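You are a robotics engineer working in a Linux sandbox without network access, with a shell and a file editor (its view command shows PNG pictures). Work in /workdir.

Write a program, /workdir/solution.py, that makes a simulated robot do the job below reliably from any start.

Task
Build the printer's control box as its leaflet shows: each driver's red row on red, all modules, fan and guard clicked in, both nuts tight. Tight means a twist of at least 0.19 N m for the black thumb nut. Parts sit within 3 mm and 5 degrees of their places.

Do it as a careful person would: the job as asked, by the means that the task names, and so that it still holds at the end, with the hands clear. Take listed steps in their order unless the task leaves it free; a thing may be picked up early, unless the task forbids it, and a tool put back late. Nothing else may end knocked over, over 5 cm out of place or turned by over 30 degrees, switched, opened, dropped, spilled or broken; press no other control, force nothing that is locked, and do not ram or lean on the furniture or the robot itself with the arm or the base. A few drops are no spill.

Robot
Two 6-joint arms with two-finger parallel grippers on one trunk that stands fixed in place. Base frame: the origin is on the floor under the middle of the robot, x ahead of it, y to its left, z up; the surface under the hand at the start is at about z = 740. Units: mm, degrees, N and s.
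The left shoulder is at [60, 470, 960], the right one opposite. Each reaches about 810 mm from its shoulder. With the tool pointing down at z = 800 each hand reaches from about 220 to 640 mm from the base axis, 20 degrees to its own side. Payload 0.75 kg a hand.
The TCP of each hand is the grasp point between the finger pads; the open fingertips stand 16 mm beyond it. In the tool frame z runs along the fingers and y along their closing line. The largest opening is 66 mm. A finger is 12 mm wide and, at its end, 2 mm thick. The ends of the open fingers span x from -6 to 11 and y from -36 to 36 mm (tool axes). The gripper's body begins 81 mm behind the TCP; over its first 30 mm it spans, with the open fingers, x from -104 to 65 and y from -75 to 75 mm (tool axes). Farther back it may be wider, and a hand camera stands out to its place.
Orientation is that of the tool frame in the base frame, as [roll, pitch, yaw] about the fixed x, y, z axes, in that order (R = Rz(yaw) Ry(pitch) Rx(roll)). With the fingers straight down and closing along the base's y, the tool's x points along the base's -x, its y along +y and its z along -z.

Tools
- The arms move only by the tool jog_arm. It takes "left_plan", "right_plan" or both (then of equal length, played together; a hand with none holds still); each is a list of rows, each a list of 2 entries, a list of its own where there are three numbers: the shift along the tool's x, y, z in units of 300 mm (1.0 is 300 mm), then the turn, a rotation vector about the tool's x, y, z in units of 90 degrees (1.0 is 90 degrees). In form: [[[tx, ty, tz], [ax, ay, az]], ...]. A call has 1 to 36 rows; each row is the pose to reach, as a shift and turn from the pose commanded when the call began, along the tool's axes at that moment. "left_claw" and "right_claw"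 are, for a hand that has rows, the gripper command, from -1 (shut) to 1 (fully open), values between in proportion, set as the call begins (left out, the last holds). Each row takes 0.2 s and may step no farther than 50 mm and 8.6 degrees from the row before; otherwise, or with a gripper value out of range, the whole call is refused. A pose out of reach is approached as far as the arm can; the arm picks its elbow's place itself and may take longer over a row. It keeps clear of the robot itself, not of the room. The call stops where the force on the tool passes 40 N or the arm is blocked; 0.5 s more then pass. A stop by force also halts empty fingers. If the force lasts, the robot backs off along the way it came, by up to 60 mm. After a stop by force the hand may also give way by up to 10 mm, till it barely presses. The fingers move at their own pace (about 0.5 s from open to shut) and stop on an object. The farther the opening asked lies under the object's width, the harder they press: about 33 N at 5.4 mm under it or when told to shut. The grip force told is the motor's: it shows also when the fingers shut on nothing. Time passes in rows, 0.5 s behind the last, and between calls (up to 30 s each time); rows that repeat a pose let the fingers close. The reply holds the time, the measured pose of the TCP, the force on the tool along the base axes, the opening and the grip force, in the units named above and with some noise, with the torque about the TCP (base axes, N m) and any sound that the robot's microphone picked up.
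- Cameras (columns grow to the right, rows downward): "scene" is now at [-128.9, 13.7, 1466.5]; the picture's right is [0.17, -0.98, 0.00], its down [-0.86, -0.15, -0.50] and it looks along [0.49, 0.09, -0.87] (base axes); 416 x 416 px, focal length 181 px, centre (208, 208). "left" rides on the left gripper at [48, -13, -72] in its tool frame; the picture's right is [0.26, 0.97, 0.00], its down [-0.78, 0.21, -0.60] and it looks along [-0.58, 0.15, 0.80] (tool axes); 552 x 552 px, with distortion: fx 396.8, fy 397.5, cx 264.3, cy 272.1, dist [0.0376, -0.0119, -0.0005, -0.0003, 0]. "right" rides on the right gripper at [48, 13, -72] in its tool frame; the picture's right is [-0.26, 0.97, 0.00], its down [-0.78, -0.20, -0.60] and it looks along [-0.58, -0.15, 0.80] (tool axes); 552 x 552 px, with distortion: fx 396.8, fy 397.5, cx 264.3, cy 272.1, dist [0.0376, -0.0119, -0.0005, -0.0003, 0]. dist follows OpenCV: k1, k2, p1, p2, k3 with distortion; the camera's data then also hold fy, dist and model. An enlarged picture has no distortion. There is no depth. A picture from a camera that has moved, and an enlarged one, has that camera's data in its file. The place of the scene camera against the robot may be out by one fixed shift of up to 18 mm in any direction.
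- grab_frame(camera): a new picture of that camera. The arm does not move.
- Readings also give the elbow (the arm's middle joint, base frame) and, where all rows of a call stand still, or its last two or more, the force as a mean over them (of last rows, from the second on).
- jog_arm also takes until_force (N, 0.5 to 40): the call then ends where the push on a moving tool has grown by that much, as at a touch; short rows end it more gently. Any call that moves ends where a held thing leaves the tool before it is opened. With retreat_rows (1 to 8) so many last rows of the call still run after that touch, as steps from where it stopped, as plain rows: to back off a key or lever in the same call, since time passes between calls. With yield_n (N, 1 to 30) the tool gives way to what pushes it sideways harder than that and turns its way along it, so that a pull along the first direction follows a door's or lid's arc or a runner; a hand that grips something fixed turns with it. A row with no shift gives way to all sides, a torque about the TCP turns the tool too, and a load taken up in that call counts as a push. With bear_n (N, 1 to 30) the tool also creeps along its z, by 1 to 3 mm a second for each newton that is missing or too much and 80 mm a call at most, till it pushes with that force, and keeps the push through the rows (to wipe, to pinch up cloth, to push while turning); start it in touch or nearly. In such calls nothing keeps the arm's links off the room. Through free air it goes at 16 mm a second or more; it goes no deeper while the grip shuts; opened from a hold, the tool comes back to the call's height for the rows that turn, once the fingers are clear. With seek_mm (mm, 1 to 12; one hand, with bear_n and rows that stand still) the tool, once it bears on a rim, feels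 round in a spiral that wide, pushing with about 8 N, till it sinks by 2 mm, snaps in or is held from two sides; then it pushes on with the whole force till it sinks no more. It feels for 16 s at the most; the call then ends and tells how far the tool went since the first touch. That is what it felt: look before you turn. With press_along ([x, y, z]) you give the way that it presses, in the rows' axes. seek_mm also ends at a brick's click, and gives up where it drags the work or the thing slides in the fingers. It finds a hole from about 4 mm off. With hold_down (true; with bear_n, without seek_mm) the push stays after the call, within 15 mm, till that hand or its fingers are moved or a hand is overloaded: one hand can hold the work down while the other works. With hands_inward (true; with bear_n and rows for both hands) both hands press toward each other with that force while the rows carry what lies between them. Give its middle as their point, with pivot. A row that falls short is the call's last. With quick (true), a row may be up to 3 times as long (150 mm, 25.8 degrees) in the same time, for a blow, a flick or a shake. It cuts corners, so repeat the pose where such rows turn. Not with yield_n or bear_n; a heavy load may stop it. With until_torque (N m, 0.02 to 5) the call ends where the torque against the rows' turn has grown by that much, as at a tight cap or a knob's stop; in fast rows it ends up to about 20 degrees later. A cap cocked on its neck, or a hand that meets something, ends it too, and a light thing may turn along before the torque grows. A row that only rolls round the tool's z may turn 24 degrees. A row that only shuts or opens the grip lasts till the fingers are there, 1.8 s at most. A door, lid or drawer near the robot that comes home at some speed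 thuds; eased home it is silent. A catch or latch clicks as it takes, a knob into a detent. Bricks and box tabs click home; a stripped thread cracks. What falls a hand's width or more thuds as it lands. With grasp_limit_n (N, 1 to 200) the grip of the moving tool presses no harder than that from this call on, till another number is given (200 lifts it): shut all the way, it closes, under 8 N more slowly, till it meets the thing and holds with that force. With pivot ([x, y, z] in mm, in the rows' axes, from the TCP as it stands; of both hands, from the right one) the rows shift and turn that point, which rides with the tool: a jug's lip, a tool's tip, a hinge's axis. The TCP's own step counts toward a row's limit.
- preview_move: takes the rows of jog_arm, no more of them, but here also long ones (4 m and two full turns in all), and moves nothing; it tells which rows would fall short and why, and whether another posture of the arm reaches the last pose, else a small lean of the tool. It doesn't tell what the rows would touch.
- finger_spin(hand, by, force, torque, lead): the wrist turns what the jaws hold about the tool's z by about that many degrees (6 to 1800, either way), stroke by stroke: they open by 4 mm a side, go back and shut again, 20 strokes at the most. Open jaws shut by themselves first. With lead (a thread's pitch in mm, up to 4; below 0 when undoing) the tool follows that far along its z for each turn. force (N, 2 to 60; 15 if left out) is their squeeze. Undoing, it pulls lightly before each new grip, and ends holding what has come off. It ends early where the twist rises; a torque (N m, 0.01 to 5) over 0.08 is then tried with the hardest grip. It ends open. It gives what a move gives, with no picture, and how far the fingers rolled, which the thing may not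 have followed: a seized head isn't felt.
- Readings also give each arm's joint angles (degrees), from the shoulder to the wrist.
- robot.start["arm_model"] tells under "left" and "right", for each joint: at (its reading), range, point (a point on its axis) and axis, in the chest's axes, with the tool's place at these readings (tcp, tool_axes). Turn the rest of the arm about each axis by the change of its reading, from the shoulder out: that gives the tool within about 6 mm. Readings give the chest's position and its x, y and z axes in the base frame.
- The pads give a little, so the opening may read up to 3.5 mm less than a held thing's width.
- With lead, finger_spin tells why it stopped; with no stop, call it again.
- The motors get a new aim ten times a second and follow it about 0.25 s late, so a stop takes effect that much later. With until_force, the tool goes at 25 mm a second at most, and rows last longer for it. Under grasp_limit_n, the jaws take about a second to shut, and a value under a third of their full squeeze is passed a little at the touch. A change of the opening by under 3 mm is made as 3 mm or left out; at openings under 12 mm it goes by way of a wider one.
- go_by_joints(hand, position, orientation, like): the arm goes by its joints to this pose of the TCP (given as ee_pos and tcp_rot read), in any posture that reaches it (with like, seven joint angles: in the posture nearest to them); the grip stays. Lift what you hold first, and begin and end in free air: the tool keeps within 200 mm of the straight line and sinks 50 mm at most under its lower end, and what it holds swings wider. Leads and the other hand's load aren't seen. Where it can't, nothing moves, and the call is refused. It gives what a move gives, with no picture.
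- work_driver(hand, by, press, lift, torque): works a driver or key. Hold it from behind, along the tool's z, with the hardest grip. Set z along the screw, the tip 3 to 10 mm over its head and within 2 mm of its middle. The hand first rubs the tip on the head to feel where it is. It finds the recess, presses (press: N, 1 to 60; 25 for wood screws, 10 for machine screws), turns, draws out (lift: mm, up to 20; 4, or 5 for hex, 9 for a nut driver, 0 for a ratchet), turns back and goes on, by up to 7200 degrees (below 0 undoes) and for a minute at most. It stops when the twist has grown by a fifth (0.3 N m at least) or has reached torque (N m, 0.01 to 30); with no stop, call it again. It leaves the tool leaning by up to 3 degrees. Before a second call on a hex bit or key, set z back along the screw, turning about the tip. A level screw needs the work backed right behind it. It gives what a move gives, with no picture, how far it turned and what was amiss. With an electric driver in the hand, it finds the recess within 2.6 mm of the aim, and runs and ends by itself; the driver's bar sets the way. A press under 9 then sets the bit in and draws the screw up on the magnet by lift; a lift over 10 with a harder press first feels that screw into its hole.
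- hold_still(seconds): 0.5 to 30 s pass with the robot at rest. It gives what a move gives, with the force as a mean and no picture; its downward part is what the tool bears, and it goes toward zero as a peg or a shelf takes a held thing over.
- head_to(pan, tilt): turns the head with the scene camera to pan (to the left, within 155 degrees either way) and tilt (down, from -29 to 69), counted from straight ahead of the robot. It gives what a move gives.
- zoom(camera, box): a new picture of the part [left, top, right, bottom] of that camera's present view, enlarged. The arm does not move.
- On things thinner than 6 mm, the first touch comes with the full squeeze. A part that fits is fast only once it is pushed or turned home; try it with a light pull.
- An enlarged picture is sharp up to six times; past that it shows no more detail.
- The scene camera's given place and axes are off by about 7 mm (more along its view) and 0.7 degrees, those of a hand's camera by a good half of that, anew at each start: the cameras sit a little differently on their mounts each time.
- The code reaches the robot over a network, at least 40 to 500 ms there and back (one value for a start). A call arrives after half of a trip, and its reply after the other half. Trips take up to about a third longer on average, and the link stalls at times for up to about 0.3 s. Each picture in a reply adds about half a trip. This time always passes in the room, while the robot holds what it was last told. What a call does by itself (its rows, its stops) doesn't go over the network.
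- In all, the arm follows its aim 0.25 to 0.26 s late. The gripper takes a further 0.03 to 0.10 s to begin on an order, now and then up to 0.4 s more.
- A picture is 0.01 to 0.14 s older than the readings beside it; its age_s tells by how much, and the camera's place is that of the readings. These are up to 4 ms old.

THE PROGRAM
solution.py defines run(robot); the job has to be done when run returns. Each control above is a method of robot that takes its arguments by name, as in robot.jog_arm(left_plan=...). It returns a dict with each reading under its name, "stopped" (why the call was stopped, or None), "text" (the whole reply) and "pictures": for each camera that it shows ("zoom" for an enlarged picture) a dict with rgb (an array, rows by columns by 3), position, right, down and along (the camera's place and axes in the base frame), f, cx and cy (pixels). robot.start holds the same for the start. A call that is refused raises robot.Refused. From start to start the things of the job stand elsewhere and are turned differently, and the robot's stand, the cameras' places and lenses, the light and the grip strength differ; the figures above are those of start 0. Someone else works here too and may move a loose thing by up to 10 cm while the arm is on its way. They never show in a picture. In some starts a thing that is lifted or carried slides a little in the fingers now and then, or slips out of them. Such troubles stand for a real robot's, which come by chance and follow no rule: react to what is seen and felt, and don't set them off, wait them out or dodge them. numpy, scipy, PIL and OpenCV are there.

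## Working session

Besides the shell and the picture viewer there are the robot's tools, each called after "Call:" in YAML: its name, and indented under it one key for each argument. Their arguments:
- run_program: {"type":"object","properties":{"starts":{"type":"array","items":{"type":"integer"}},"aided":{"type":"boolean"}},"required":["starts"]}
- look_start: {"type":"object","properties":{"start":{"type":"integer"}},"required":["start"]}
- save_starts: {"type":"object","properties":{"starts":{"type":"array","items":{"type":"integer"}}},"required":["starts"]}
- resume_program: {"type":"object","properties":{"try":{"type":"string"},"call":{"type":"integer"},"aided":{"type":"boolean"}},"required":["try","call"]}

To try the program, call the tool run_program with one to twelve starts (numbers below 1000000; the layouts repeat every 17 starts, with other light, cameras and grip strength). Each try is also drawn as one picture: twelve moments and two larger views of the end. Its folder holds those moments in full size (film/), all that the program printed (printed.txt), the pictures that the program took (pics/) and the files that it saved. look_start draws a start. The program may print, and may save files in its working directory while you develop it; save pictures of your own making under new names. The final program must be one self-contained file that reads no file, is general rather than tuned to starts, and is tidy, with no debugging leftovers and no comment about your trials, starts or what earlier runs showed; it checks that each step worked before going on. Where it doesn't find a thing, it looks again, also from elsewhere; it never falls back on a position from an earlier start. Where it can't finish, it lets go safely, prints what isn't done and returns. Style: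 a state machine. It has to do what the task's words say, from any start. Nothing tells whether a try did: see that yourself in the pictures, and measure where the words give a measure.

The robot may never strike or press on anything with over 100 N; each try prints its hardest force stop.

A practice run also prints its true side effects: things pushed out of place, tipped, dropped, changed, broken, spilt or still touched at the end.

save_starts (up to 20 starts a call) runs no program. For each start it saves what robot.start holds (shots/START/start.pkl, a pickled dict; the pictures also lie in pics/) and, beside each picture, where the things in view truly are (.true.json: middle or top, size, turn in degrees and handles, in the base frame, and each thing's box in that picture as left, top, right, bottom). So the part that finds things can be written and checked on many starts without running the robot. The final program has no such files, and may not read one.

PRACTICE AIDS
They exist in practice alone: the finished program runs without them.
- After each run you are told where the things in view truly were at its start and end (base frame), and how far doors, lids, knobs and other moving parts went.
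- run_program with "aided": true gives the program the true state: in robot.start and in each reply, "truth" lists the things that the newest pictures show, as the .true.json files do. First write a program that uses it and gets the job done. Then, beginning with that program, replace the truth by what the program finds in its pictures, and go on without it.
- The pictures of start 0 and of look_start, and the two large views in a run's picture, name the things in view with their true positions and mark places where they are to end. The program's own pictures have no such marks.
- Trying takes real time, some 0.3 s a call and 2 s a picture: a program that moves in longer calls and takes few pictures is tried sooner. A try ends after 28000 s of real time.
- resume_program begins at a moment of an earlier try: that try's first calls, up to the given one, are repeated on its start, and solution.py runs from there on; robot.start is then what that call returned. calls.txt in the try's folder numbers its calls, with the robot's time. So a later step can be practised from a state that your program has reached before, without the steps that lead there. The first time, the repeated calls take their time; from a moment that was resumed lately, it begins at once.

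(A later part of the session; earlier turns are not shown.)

```bash
cd /workdir; wc -l src/*.py; cat src/j_job.py
```

```text
   89 src/a_geom.py
  118 src/b_shape.py
  148 src/c_models.py
  268 src/d_vision.py
   75 src/e_fingers.py
  311 src/f_arm.py
   65 src/g_survey.py
   88 src/h_things.py
  296 src/i_bench.py
  430 src/j_job.py
 1888 total


# ---------------------------------------------------------------- the job: each state returns the next one

STROKE, TIGHT = 150.0, 0.36


class Job(Bench):

    def __init__(self, robot):
        super().__init__(robot)
        self.part, self.arm, self.place = self.board, self.left, None
        self.visits, self.searches = collections.Counter(), collections.Counter()
        self.blind, self.quitting = False, False

    def advance(self, state):
        """Run one state, and give the next."""
        self.visits[self.part, state] += 1
        try:
            if self.visits[self.part, state] > 24 and not self.quitting:
                raise Hopeless(f'the {self.part.name} has had too many tries')
            return state()
        except (Trouble, self.robot.Refused) as trouble:
            print(f'{self.part.name}: {trouble}')
            if self.quitting:
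                return self.report if state == self.finish else self.finish
            return self.begin if state == self.begin else self.recover
        except Hopeless as reason:
            print(f'Giving up: {reason}.')
            return self.finish if self.quitting else self.give_up

    def begin(self):
        for arm in self.arms:
            arm.go_home()
        self.robot.head_to(pan=0, tilt=48)
        self.survey([self.hood, self.holder, self.plate, self.board, self.strip, self.fan, self.guard, *self.nuts])
        self.calibrate()
        return self.choose

    def choose(self):
        """Take up the leaflet's next part, and settle how to handle it."""
        if self.quitting or self.guard.fitted:
            return self.finish
        part = self.part = next(part for part in self.parts if not part.fitted)
        self.level()
        way = self.plan(part, part.place, 0 if part in self.nuts else 45 if part in self.modules else 30)
        if way is NO_WAY and part not in self.modules:
            way = self.plan_stage(part)
        if way is NO_WAY and part.base is None:
            way = self.plan_fetch(part)
        if way is NO_WAY:
            raise Hopeless(f'the {part.name} is out of reach')
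        _, self.arm, self.grip, self.place, self.turn = way
        self.misses, self.failures, self.blind, self.arm.clicked = 0, 0, False, False
        self.park(self.right if self.arm is self.left else self.left)
        return self.preview if part in self.wide and self.place is part.place else self.approach

    def preview(self):
        """Measure the seat of a wide part now, since the part will hide it."""
        arm = self.arm
        seat = self.part.place.pose
        self.travel(arm, arm.vantage(raised(seat @ spin(self.turn) @ self.grip, 30), seat[:3, 3]), claw=66)
        self.missing = self.plate
        return self.approach if self.look(arm.picture(), self.plate, 10) else self.search

    def approach(self):
        """Bring the open fingers over the part."""
        arm, part = self.arm, self.part
        sight = self.missing = part if part.base in (None, self.rest) else part.base
        depth, planned, guessed = part.top - part.floor, part.pose, not part.root.measured
        self.travel(arm, arm.vantage(raised(part.pose @ self.grip, depth), part.pose[:3, 3]), claw=part.opening if self.place else 66)
        if not self.look(arm.picture(), sight, 20):
            return self.search
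        if norm(between(planned, part.pose)[:2]) > 12 or guessed and arm.spare(part.pose @ self.grip) < 10:
            return self.choose
        arm.hover(raised(part.pose @ self.grip, depth - 8))
        if not self.look(arm.picture(), sight, 3):
            return self.search
        return self.grasp if self.place else self.fetch

    def close_on(self):
        """Come down round the part, and shut the fingers."""
        arm, part = self.arm, self.part
        target, depth = part.pose @ self.grip, part.top - part.floor
        for height, side in ((depth + 3, 9), (depth / 2, 4), (0, 0)):
            arm.slide(arm.miss(raised(arm.slant(target, side), height - side), TIP))
        arm.rest(claw=0)

    def fetch(self):
        """Drag a part nearer that lies too far off for a good grip."""
        arm, part = self.arm, self.part
        self.close_on()
        if arm.gap > part.width / 2:
            pull = shift(*45 * unit((arm.shoulder - part.pose[:3, 3]) * (1, 1, 0)))
            arm.move(raised(pull @ arm.tool, 2), pace=6, free=False)
            part.found_at(pull @ part.pose)
            arm.rest()
        arm.claw(66)
        arm.move(raised(arm.tool, 45), pace=12)
        return self.search

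    def search(self):
        """Look again for what is not where it was: with the head camera, or with the hands' if that has not helped."""
        thing = self.missing
        for arm in self.arms:
            self.park(arm)
        self.searches[thing] += 1
        if not (self.searches[thing] % 3 and self.survey([thing]) or self.hunt(thing, thing.pose[:3, 3])):
            raise Hopeless(f'the {thing.name} is nowhere to be seen')
        return self.retake if self.part.turned else self.carry if self.part.base is self.arm else self.choose

    def holding(self):
        """Whether the fingers are shut on a part that is free to be carried."""
        return self.part.base is self.arm and self.arm.gap > 2.5 and not self.part.turned

    def clear_seat(self):
        """Lift the held part off whatever it was being put on."""
        near = self.place and norm(self.proud()[:2]) < 15
        self.arm.rest()
        self.arm.move(raised(self.arm.tool, max(self.place.entry - self.proud()[2], 0) + 18 if near else 20), pace=8)

    def recover(self):
        """Get clear after a trouble, and find out whether the part is still in the fingers."""
        arm, part = self.arm, self.part
        arm.rest()
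        if self.holding():
            self.clear_seat()
            self.blind = not self.look_in_hand(arm.picture(), part)
            return self.set_down if self.blind and part not in self.modules else self.carry
        arm.claw(part.opening)
        arm.move(raised(arm.tool, 45), pace=12)
        if part.turned:
            return self.regrip
        return self.refind if part.base is arm else self.choose

    def set_down(self):
        """Put the held part down by feel, however it lies in the fingers."""
        way = NO_WAY if self.part in (*self.wide, *self.modules) else self.plan_rest(self.part)
        self.place, self.turn = (self.part.source, 0) if way is NO_WAY else (way.place, way.turn)
        self.failures, self.blind = 0, True
        return self.carry

    def refind(self):
        """Look for a part that has left the fingers."""
        part = self.part
        if not self.hunt(part.leave_at(part.pose), part.pose[:3, 3]):
            raise Hopeless(f'the {part.name} is lost')
        off = inv(part.place.pose) @ part.pose
        if part.turned and norm(off[:2, 3]) < 4 and tilt_of(off) < 10:
            return self.regrip
        part.turned = 0.0
        if norm(off[:3, 3]) < 2.5 and tilt_of(off) < 5 and (part in (*self.sleeves, self.hood) or self.arm.clicked):
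            part.put(part.place.home, part.place.seat).fitted = True
        return self.choose

    def grasp(self):
        arm, part = self.arm, self.part
        self.close_on()
        if abs(arm.gap + 1 - part.width) > 3:
            raise Trouble('the fingers did not close on it')
        held = inv(arm.tool) @ part.pose
        part.source = Place(self.holder, part.local, part.place.entry) if part.base is self.holder else Place(None, part.pose)
        part.put(arm, shift(y=-apply(held, (*part.centre, part.floor))[1]) @ held)
        part.gripped, part.likeness = part.local, 0.52
        arm.move(raised(arm.tool, 25), pace=8)
        self.check()
        return self.carry

    def target(self):
        """The tool's pose that has the held part just over where it first meets its seat.  Each failure tries another spot."""
        aside = rot((0, 0, 137.5 * self.failures)) @ (1.1 * np.sqrt(max(self.failures - 1, 0)), 0, self.place.entry - 0.3)
        return self.place.pose @ shift(*aside) @ spin(self.turn) @ inv(self.part.local)

    def point(self):
        """Where the held part meets its seat, in the tool frame."""
        return apply(self.part.local, (0, 0, -self.place.entry * (self.part in self.modules)))

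    def proud(self):
        """How far the part is from its seat, in the seat's axes."""
        return (inv(self.place.pose) @ self.part.pose)[:3, 3]

    def aside(self):
        """How far the part is beside the spot that it was aimed at."""
        return norm(self.arm.miss(self.target(), self.point())[:2])

    def askew(self):
        return tilt_of(inv(self.place.pose) @ self.part.pose)

    def awkward(self):
        """Whether the part has shifted so far in the fingers that it needs a new grip."""
        arm, part = self.arm, self.part
        tool, shifted = raised(self.target(), -self.place.entry), tilt_of(self.grip @ part.local)
        return self.place is part.place and (arm.spare(tool) < -6 or arm.bend(tool) < 2 or shifted > (7 if part in self.wide else 25))

    def check(self):
        """Measure how the part lies in the fingers.  Gives the picture."""
        pic = self.arm.picture()
        if not (self.look_in_hand(pic, self.part) or self.blind):
            raise Trouble('it is not seen in the fingers')
        return pic

    def see_seat(self, pic, doubt):
        """Measure the seat, unless the part hides it.  Tells whether all is well."""
        home = self.place.home
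        self.missing = self.plate if self.part in self.sleeves else self.hood if home is self.fan else home
        return self.part in self.wide or home is None or self.look(pic, self.missing, doubt)

    def carry(self):
        if self.awkward():
            return self.put_back
        if self.place.home is None or self.part in self.wide:
            self.travel(self.arm, self.arm.slant(self.target(), 60))
            return self.offer
        seat, home = self.place.pose[:3, 3], self.place.home.pose[:3, 3]
        self.travel(self.arm, self.arm.vantage(self.target(), seat, (seat + home) / 2))
        return self.offer if self.see_seat(self.check(), 10) else self.search

    def put_back(self):
        """Take the part back to where it came from, for a new grip."""
        if self.part in self.sleeves:
            return self.set_down
        self.place, self.turn, self.failures = self.part.source, 0, 0
        return self.carry

    def offer(self):
        """Line the part up over its seat."""
        arm, part = self.arm, self.part
        arm.hover(self.target(), self.place.entry)
        if self.blind and not self.place.entry:
            return self.feel_down
        pic = self.check()
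        if apply(inv(arm.tool), self.place.pose[:3, 3])[0] < 35 and not self.see_seat(pic, 2):
            return self.carry
        miss = arm.close_in(self.target(), self.point(), self.place.entry)
        if not self.place.entry:
            return self.lower
        if part in self.nuts:
            return self.screw
        if miss > (1.3 if part in self.snaps else 1.0) + 0.1 * self.misses:
            self.misses += 1
            return self.back_off
        return self.press if part in self.snaps and self.place is part.place else self.enter

    def retry(self):
        self.failures, self.misses = self.failures + 1, 0
        if self.failures > 10:
            raise Hopeless(f'the {self.part.name} does not go in')
        return self.back_off

    def back_off(self):
        self.clear_seat()
        return self.put_back if self.awkward() else self.offer

    def enter(self):
        """Stir the part under a slowly growing push till its holes drop over the studs."""
        wide, entry = self.part in self.wide, self.place.entry
        for _ in range(2):
            self.arm.wiggle(3.5, self.point(), 1.1, 1.0 if wide else 0.4, 30, 26)
            if self.proud()[2] < entry - 2.5:
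                self.look_in_hand(self.arm.picture(), self.part)
                seen = inv(self.place.pose) @ self.part.pose
                if seen[2, 3] + wide * STUD_X * abs(seen[2, 0]) < entry - 3.5 and self.aside() < 3.5:
                    return self.lower
            if self.askew() > 2.5 or self.aside() > 3.5:
                break
        return self.retry

    def lower(self):
        arm, part = self.arm, self.part
        while self.proud()[2] > 2.5:
            before = self.proud()[2]
            arm.slide(-min(before - 0.5, 14) * UP, 4)
            if before - self.proud()[2] < 0.5 and arm.force[2] > 9:
                if not self.place.entry:
                    break
                return self.retry
        if self.place.entry:
            self.look_in_hand(arm.picture(), part)
            if self.aside() > 5 or self.askew() > 6:
                return self.retry
        if self.place is self.board.place:
            return self.pull
        arm.slide(-2.5 * UP)
        return self.release

    def feel_down(self):
        """Come down in short steps till the table takes the part."""
        arm = self.arm
        for _ in range(12):
            before = arm.tool[2, 3]
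            arm.slide(arm.miss(self.target(), TIP) * (0.4, 0.4, 0) - 4 * UP, 3)
            if before - arm.tool[2, 3] < 1.5 and arm.force[2] > 7:
                break
        return self.release

    def press(self):
        """Stir the part into its socket, under a growing push, till it snaps home."""
        arm = self.arm
        arm.clicked = False
        arm.slide(-1.5 * UP)
        for force in (8, 12, 16, 20, 24, 28):
            arm.wiggle(force, self.point(), 1.2, 0.6)
            if arm.clicked:
                return self.release
            if self.aside() > 2.6:
                break
        return self.retry

    def pull(self):
        """Pull the plate, by the board on its studs, to where both hands reach all of it."""
        arm = self.arm
        self.plate.found_at(self.board.pose @ inv(self.place.seat))
        arm.move(shift(*(self.site() - self.plate.pose)[:2, 3]) @ arm.tool, pace=10, free=False)
        self.plate.found_at(self.board.pose @ inv(self.place.seat))
        return self.release

    def screw(self):
        """Stir the nut over the tip of its stud, start it on the thread, and try it with a light pull."""
        arm = self.arm
        arm.slide(-1.0 * UP)
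        arm.wiggle(4, self.point(), 1.4, 0.4, 30)
        start = arm.wound
        arm.roll(STROKE - start, 10, 0.5 * PITCH, until_torque=0.12)
        before = self.proud()[2]
        arm.move(raised(arm.tool, 7), pace=4, free=False)
        if self.proud()[2] > before + 4.3:
            return self.retry
        self.part.turned = max(arm.wound - start, 1)
        return self.regrip

    def spin_down(self):
        """Turn the nut as far as the wrist goes, and tighten it once it meets the roof."""
        arm, nut = self.arm, self.part
        start = arm.wound - nut.turned
        if not arm.roll(STROKE - arm.wound, 10, (STROKE - arm.wound) / 250, until_torque=0.12):
            for _ in range(8):
                arm.roll(2, 1.1)
                if arm.twist > TIGHT and arm.wound - start > 3.5 * 360:
                    return self.release
                if arm.twist > 1.5 * TIGHT:
                    raise Trouble('it binds on its thread')
        nut.turned = arm.wound - start
        if nut.turned > 10 * 360:
            raise Hopeless(f'the {nut.name} does not get tight')
        return self.spin_down if arm.wound < STROKE - 30 else self.regrip

    def regrip(self):
        """Let go of the nut, and turn the wrist back."""
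        arm, nut = self.arm, self.part
        arm.rest()
        arm.claw(52)
        nut.put(self.hood, raised(self.place.seat, max(THREAD - PITCH * nut.turned / 360, 0)))
        arm.roll(-STROKE - arm.wound, 22)
        self.misses = 0
        return self.retake

    def retake(self):
        """Take the nut again, with its middle on the wrist's axis."""
        arm, nut = self.arm, self.part
        grip = raised(nut.grip(arm.bearing(nut.pose[:3, 3]) + STROKE - yaw_of(nut.pose), 0), 2.5)
        if norm(arm.miss(self.place.pose @ grip, TIP)) > 70:
            self.travel(arm, raised(self.place.pose @ grip, 60), claw=52)
        arm.hover(self.place.pose @ grip)
        pic, self.missing = arm.picture(), self.hood
        placed = self.look(pic, self.hood, 4) or self.look(pic, self.hood, 20)
        T, share = locate(pic, [(nut.shape, nut.pose)] + self.scenery(nut), 4, (2, 2, 1, 0.5, 0.5, 0.1))
        off = between(nut.pose, T)[:2]
        if share < ENOUGH or norm(off) > 3:
            return self.refind if placed else self.search
        if arm.close_in(shift(*off) @ self.place.pose @ grip, TIP) > 1.4 + 0.3 * self.misses:
            self.misses += 1
            return self.retake
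        arm.rest(claw=0, lean=0.7)
        if abs(arm.gap + 1 - nut.width) > 3:
            raise Trouble('the fingers did not close on it')
        nut.put(arm, inv(arm.tool) @ T)
        return self.spin_down

    def release(self):
        """Let go, and see that the part sits where it should."""
        arm, part, place = self.arm, self.part, self.place
        clicked = arm.clicked
        arm.rest(lean=1.0 * clicked)
        if clicked and not arm.clicked:
            return self.press
        arm.claw(part.opening)
        if place is not part.place:
            if place.home:
                part.put(place.home, place.seat)
            else:
                left = part.pose
                part.leave_at(place.pose, part.play).put(None, left).measured = True
            arm.move(raised(arm.tool, 45), pace=12)
            return self.choose
        part.put(place.home, place.seat)
        arm.move(raised(arm.tool, 30), arm.vantage(raised(arm.tool, -20), part.pose[:3, 3]), pace=15)
        pic = arm.picture()
        self.look(pic, part if part in self.wide else place.home, 25 if part is self.board else 6)
        T, share = locate(pic, [(part.shape, part.pose)] + self.scenery(part), 2, (0.5, 0.5, 3, 1, 1, 1))
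        if share < 0.6 * ENOUGH:
            return self.refind
        part.fitted = arm.clicked == clicked and (inv(part.pose) @ T)[2, 3] < 3
        return self.choose

    def give_up(self):
        self.quitting = True
        if not self.holding():
            return self.finish
        self.clear_seat()
        return self.set_down

    def finish(self):
        """Open the hands and take them away."""
        for arm in self.arms:
            if arm.gap < self.part.opening - 3:
                arm.rest()
                arm.claw(self.part.opening)
            self.park(arm)
        return self.report

    def report(self):
        left = [part.name for part in self.parts if not part.fitted]
        print('Not done: ' + ', '.join(left) + '.' if left else 'The control box is built.')


def run(robot):
    job = Job(robot)
    state = job.begin
    while state:
        state = job.advance(state)
```

```bash
cd /workdir; cat src/i_bench.py
```

```text
# ---------------------------------------------------------------- the bench: what is where, and how to get there

CRUISE, SITE_X = TABLE + 110.0, 290.0
ENOUGH = 0.35  # the share of a thing's edges that a picture has to show
SQUARE, ROUND = range(0, 360, 90), range(0, 360, 15)
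# A way to handle a part: its cost, the arm, the tool's pose on the part, the place to take it to and its turn there.
Way = collections.namedtuple('Way', 'cost arm grip place turn')
NO_WAY = Way(np.inf, None, None, None, 0)


class Bench:

    def __init__(self, robot):
        self.robot = robot
        self.left, self.right = self.arms = [Arm(robot, 'left'), Arm(robot, 'right')]
        self.plate, self.holder = Thing('base plate', plate_shape()), Thing('module holder', holder_shape())
        self.strip, self.rest = Thing('sleeve strip', strip_shape(), 90), Thing('board rest', rest_shape())
        self.board = Part('main board', board_shape()).put(self.rest, shift(z=REST_TOP + BOARD_THICKNESS))
        self.board.hold_by(3, 22, 15.9, (0, 180), CAPACITOR).belongs(self.plate, (0, 0, BOARD_TOP), STUD_TOP - BOARD_TOP + BOARD_THICKNESS)
        self.modules = [Part(m.name, m.shape, 180).put(self.holder, shift(*m.in_holder))
                        .hold_by(m.floor, m.shape.corners()[..., 2].max(), m.width, (0, 180))
                        .belongs(self.board, m.on_board, min(m.socket[2] - 1, 7)) for m in MODULES]
        self.sleeves = [Part(f'{name} sleeve', SLEEVE, 0).put(self.strip, shift(26 * side, 0, STRIP_TOP))
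                        .hold_by(20, SLEEVE_LENGTH, 13.5, ROUND)
                        .belongs(self.board, (STUD_X * side, 0, 0), STUD_TOP - BOARD_TOP, ROUND)
                        for name, side in (('left', -1), ('right', 1))]
        self.hood = Part('hood', hood_shape()).hold_by(HOOD_ROOF + 1, COLLAR_TOP, 45.4, SQUARE)
        self.hood.belongs(self.plate, (0, 0, HOOD_FOOT), STUD_TOP - BOARD_TOP - SLEEVE_LENGTH)
        self.nuts = [Part(f'{name} nut', NUT, 0).hold_by(3, NUT_HEIGHT, 25.4, ROUND, tip=TIP * UP)
                     .belongs(self.hood, (STUD_X * side, 0, HOOD_ROOF), THREAD + 2, ROUND)
                     for name, side in (('left', -1), ('right', 1))]
        self.fan = Part('fan', fan_shape()).hold_by(12.5, FAN_HEIGHT, 40, SQUARE)
        self.fan.belongs(self.hood, (0, 0, HOOD_ROOF), COLLAR_TOP - HOOD_ROOF, SQUARE)
        self.guard = Part('fan guard', guard_shape()).hold_by(1.5, GUARD_HEIGHT, 45, SQUARE)
        self.guard.belongs(self.fan, (0, 0, FAN_HEIGHT - 7), 7, SQUARE)
        self.parts = [self.board, *self.modules, *self.sleeves, self.hood, *self.nuts, self.fan, self.guard]
        self.wide, self.snaps = (self.board, self.hood), (*self.modules, self.fan, self.guard)
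        self.things = [Thing('stand', stand_shape()).leave_at(shift(z=TABLE)), self.holder, self.plate, self.rest, self.strip, *self.parts]
        self.drift = np.eye(4)

    # ---- what is where

    def whole(self, thing, without=None):
        """The shape of a thing with all that it carries."""
        shape = Shape(thing.shape.variants).add(thing.shape)
        for other in self.things:
            if other.base is thing and other is not without:
                shape.add(self.whole(other, without), other.local[:3, 3])
        return shape

    def scenery(self, without=None):
        """The shape and pose of each stack, leaving out one thing with all that it carries."""
        return [(self.whole(thing, without), thing.pose) for thing in self.things
                if thing.root is thing and thing is not without and thing.local is not None]

    def level(self):
        """Take everything to stand squarely, whatever the last pictures made of it."""
        for thing in self.things:
            if thing.base is None:
                thing.local = thing.levelled()

    def look(self, pic, thing, doubt):
        """Measure a thing that lies within doubt mm of where it is thought to be.  Tells whether it was seen."""
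        spread = (doubt, doubt, *thing.root.play * np.array([1.5, 0.5, 0.5]), max(1, doubt / 4))
        T, share = locate(pic, [(self.whole(thing), thing.levelled())] + self.scenery(thing), doubt, spread)
        if share > ENOUGH:
            thing.found_at(T)
            thing.root.measured = True
        return share > ENOUGH

    def look_in_hand(self, pic, part):
        """Measure how the part lies in the fingers.  Tells whether it was seen."""
        tool = part.base.tool
        others = [(shape, inv(tool) @ T) for shape, T in self.scenery(part)]
        pic = pic.within(tool)
        T, share = locate(pic, [(part.shape, part.gripped)] + others, 2, (1.0, 0.5, 0.8, 0.7, 1.5, 1))
        if share < max(0.36, 0.85 * part.likeness):
            for sunk, doubt in ((0, 3), (4, 3), (0, 8)):
                guess = inv(tool) @ raised(part.pose, -sunk)
                slid, likeness = locate(pic, [(part.shape, guess)] + others, doubt, (4, 0.7, 4, 2, 8, 4))
                if likeness > share + 0.06 and norm(part.drift(slid) / (9, 3, 9)) < 1:
                    T, share = slid, likeness
        if share < max(0.25, 0.5 * part.likeness):
            return False
        part.local, part.likeness = T, share
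        if norm(between(part.gripped, T) / (1.5, 1.5, 1.5, 2, 2, 2)) > 1:
            part.gripped = T
        return True

    def overview(self):
        data = self.robot.grab_frame(camera='scene')['pictures']['scene']
        whole = Picture(data, camera_pose(data))
        pics = []
        for x in (370, 640):
            for y in (370, 150, -50, -250):
                (u, v), = whole.project(np.eye(4), [(x, y, TABLE + 15)])
                half = 0.2 * whole.f
                box = [int(u - half), int(v - half), int(u + half), int(v + half)]
                data = self.robot.zoom(camera='scene', box=box)['pictures']['zoom']
                pics.append(Picture(data, self.drift @ camera_pose(data)))
        return top_view(pics)

    def survey(self, things):
        """Find these things on the table with the head camera.  Tells whether all were seen."""
        view = self.overview()
        last = {thing: thing.levelled() for thing in things}
        for thing in things:
            thing.root.local, thing.root.measured = None, False
        merits = []
        for thing in things:
            for shape, T in self.scenery():
                for corners in shape.corners():
                    view.hide(T, corners, 1)
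            starts = [flat(x, y, 0, yaw) @ shift(*-last[thing][:2, 3]) @ last[thing] for x, y in SPOTS for yaw in thing.yaws]
            T, merit = search(view, self.whole(thing), starts, 140)
            thing.found_at(T if merit > 0.3 else last[thing])
            merits.append(merit)
        return min(merits) > 0.3

    def ground(self, point, without):
        """The spot on which something would land that fell from over the point."""
        high = np.r_[point[:2], TABLE + 200]
        falls = [shape.cast(apply(inv(T), high), -T[2:3, :3])[0][0] for shape, T in self.scenery(without)]
        return high - min(falls + [200]) * UP

    def view(self, point, turn, distance):
        """A picture of the point by the nearest free hand."""
        free = [arm for arm in self.arms if not any(part.base is arm for part in self.parts)]
        arm = min(free, key=lambda arm: norm(arm.shoulder - point))
        self.park(self.right if arm is self.left else self.left)
        poses = [arm.viewpoint(point, arm.bearing(point) + turn, tilt, distance) for tilt in range(0, 46, 5)]
        self.travel(arm, max(poses, key=lambda T: min(arm.spare(T), 25)), claw=66)
        return arm.picture()

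    def hunt(self, thing, spot):
        """Find a thing with the hands' cameras: round the spot, and then all over the table.  Tells whether it was seen."""
        shape, last = self.whole(thing), thing.pose
        size = np.abs(shape.corners()[..., :2]).max()
        twins = [other for other in self.things if other is not thing and other.shape is thing.shape]
        for point in [spot[:2]] + sorted(SPOTS, key=lambda point: norm(point - spot[:2])):
            point = self.ground(point, thing)
            pic = self.view(point, 0, 240 + size)
            for twin in twins:
                pic.hide(twin.pose, twin.shape.corners().reshape(-1, 3), 2)
            point[2] -= shape.corners()[..., 2].min()
            T, merit = search(pic, shape, [flat(*point, yaw_of(last) + yaw) for yaw in thing.yaws], 230, 8)
            if merit > 0.4:
                T, share = locate(self.view(T[:3, 3], 25, 170 + size), [(shape, T)], 12, (10, 10, 10, 5, 5, 5))
                if share > ENOUGH:
                    thing.leave_at(T, 4.0).measured = True
                    return True
        return False

    def calibrate(self):
        """Learn how the cameras sit on the hands, and where the hands truly are for their readings."""
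        sightings = []
        rough = {thing: thing.pose for thing in (self.board, self.holder, self.plate)}
        for arm, own in ((self.left, self.board), (self.right, self.holder)):
            shots = []
            for gap in (43, 23, 66):
                arm.claw(gap)
                shots.append((arm.shot(), arm.gap))
            arm.mount, share = fit_mount(shots, MOUNTS[arm.name])
            views = ((own, 0, 0, 300), (own, -50, 0, 260), (own, 50, 10, 260), (own, 0, 30, 240), (own, -25, -10, 210),
                     (own, 70, 0, 220), (own, -70, 15, 280), (own, 25, 20, 200),
                     (self.plate, 0, 25, 300), (self.plate, 35, 10, 260), (self.plate, -35, 15, 240))
            for k, (thing, turn, tilt, distance) in enumerate(views):
                point = thing.pose[:3, 3]
                arm.move(arm.viewpoint(point, arm.bearing(point) + turn, tilt, distance))
                doubt = 45 if sum(s[0] is arm for s in sightings) < 3 or k == 8 else 10
                T, share = locate(arm.picture(), [(self.whole(thing), thing.pose)], doubt, (30, 30, 30, 4, 4, 4))
                if share > 0.35:
                    sightings.append((arm, arm.q, thing, inv(arm.tool) @ T))
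                if k in (0, 2, 7, 10):
                    for seen, T in calibrate(self.arms, sightings).items():
                        seen.found_at(T)
            self.park(arm)
        self.drift = shift(*np.mean([thing.pose[:2, 3] - T[:2, 3] for thing, T in rough.items()], axis=0))
        for thing in (self.hood, self.strip, self.fan, self.guard, *self.nuts):
            thing.found_at(self.drift @ thing.pose)

    # ---- moving about

    def travel(self, arm, *targets, claw=None):
        """Go to the first target at a height that clears everything, and on through the others."""
        hang = max([part.floor + 10 for part in self.parts if part.base is arm] + [0])
        ends = [raised(T, max(CRUISE + hang - apply(T, TIP)[2], 0)) for T in (arm.tool, targets[0])]
        arm.move(*ends, *targets, claw=claw)
        if norm(arm.miss(targets[-1], TIP)) > 35:
            arm.move(raised(arm.tool, 60))
            arm.go_home()
            arm.move(ends[1], *targets)

    def park(self, arm):
        if norm(arm.miss(arm.home, TIP)) > 60:
            self.travel(arm, arm.home)

    def strain(self, arm, tool, hand, scenery, leeway=3.0):
        """How awkward a pose of the tool is, for the arm's reach and for the room round the hand."""
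        spare, turn, bend = arm.spare(tool), abs(arm.swivel(tool)), arm.bend(tool)
        if spare < -leeway or turn > 125 or bend < 6:
            return np.inf
        points = apply(tool, hand)
        room = points[:, 2] - TABLE
        for shape, T in scenery:
            if shape.distance(apply(inv(T), [tool[:3, 3]]))[0] < 170:
                room = np.minimum(room, shape.distance(apply(inv(T), points)))
        needed = 1 + 0.05 * np.linalg.norm(hand - TIP, axis=1)
        tight = (needed / np.maximum(room, 0.01)).max()
        return np.inf if tight > 2 else 0.3 * max(30 - spare, 0) + 2 * max(4 - spare, 0) + 0.3 * max(30 - bend, 0) + 0.03 * turn + 10 * tight ** 2

    def plan(self, part, place, steepest):
        """The cheapest way to take the part and set it down at the place."""
        best, scenery = NO_WAY, self.scenery(part)
        for arm in self.arms:
            hand = hand_points(arm.mount, part.opening)
            for tilt in range(0, steepest + 1, 3):
                if 0.3 * tilt > best.cost:
                    break
                there = {}
                for heading in part.headings:
                    grip = part.grip(heading, tilt)
                    here = self.strain(arm, part.pose @ grip, hand, scenery, part.leeway) + 0.3 * tilt
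                    for turn in place.turns if here < best.cost else ():
                        key = (heading + turn) % 360
                        if key not in there:
                            there[key] = self.strain(arm, place.pose @ spin(turn) @ grip, hand, scenery)
                        if here + there[key] < best.cost:
                            best = Way(here + there[key], arm, grip, place, turn)
        return best

    def clear_spots(self, part):
        """Spots on the table with room for the part and the fingers, the nearest first."""
        points = np.array([(x, y, TABLE) for x in range(270, 660, 30) for y in range(-240, 360, 30)])
        room = np.min([shape.distance(apply(inv(T), points)) for shape, T in self.scenery(part)], axis=0)
        return sorted(points[room > 45 + 1.4 * np.abs(part.shape.corners()[..., :2]).max()], key=lambda point: norm(point - part.pose[:3, 3]))

    def handy_spots(self, part):
        """Some clear spots from which the part can be taken on to its seat: a nut, by an upright hand."""
        def spare(arm, point):
            return arm.spare(pose(point, tool_axes(0)))

        def handy(points):
            return [point for point in points if norm(point - part.pose[:3, 3]) > 25
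                    and max(spare(arm, point) for arm in arms) > (15 if part in self.nuts else -30)]

        seat = part.place.pose[:3, 3]
        arms = [arm for arm in self.arms if spare(arm, seat) > min(max(spare(other, seat) for other in self.arms) - 1, 15)]
        roof = apply(self.hood.pose, [(x, y, HOOD_ROOF) for x in (-48, 48) for y in (-42, 42)])
        return handy(self.clear_spots(part))[:12:2] + handy(roof) * (part in self.nuts)

    def plan_stage(self, part):
        """The cheapest way to set the part down where it can be gripped better."""
        places = [Place(None, flat(*point, -90), 0, ROUND) for point in self.handy_spots(part)]
        return min([self.plan(part, place, 57) for place in places] + [NO_WAY], key=lambda way: way.cost)

    def plan_rest(self, part):
        """The cheapest way to set the held part down on the table."""
        arm, scenery = part.base, self.scenery(part)
        hand, grip = hand_points(arm.mount, 66)[::3], inv(part.gripped)
        ways = [Way(self.strain(arm, raised(flat(*point, turn) @ grip, 10), hand, scenery) + 0.1 * k, arm, grip, Place(None, flat(*point, 0)), turn)
                for k, point in enumerate(self.clear_spots(part)[::3]) for turn in range(0, 360, 30)]
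        return min([NO_WAY] + ways, key=lambda way: way.cost)

    def plan_fetch(self, part):
        """The cheapest rough grip, askew or on its near half, by which a far part can be dragged nearer."""
        best, scenery = NO_WAY, self.scenery(part)
        for arm in self.arms:
            hand = hand_points(arm.mount, 66)
            for swerve, share, tilt in itertools.product(range(-40, 41, 5), (0, 0.1, 0.2, 0.3), range(24, 49, 3)):
                heading = arm.bearing(part.pose[:3, 3]) - yaw_of(part.pose) + swerve
                askew = np.abs(wrap(heading - np.array(part.headings))).min()
                grip = shift(*rot((0, 0, heading)) @ (-share * part.width, 0, 0)) @ part.grip(heading, tilt)
                cost = self.strain(arm, part.pose @ grip, hand, scenery, part.leeway) + 0.3 * (tilt + askew) + share * (15 + 1.5 * askew)
                if cost < best.cost:
                    best = Way(cost, arm, grip, None, 0)
        return best

    def site(self):
        """Where the plate can be pulled to, nearly straight forward, so that both hands reach all of it."""
        start = self.plate.levelled()
        rim = lattice((-102, -74, 3), (102, 74, 3), 12)
        others = self.scenery(self.plate)

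        def end(swerve):
            way = start[:3, :3] @ rot((0, 0, swerve)) @ (0, -1, 0)
            return shift(*way * (SITE_X - start[0, 3]) / way[0]) @ start

        def cost(swerve):
            steps = [nudged(start, between(start, end(swerve)) * share) @ spin(0.4 * swerve * share) for share in (0.2, 0.4, 0.6, 0.8, 1)]
            rooms = [min(shape.distance(apply(inv(there) @ T, rim)).min() for shape, there in others) for T in steps]
            return max(steps[-1][1, 3], 20) + 0.06 * swerve ** 2 + 2 * sum(max(18 - room, 0) ** 2 for room in rooms)

        return end(min(range(-15, 16, 3), key=cost))
```

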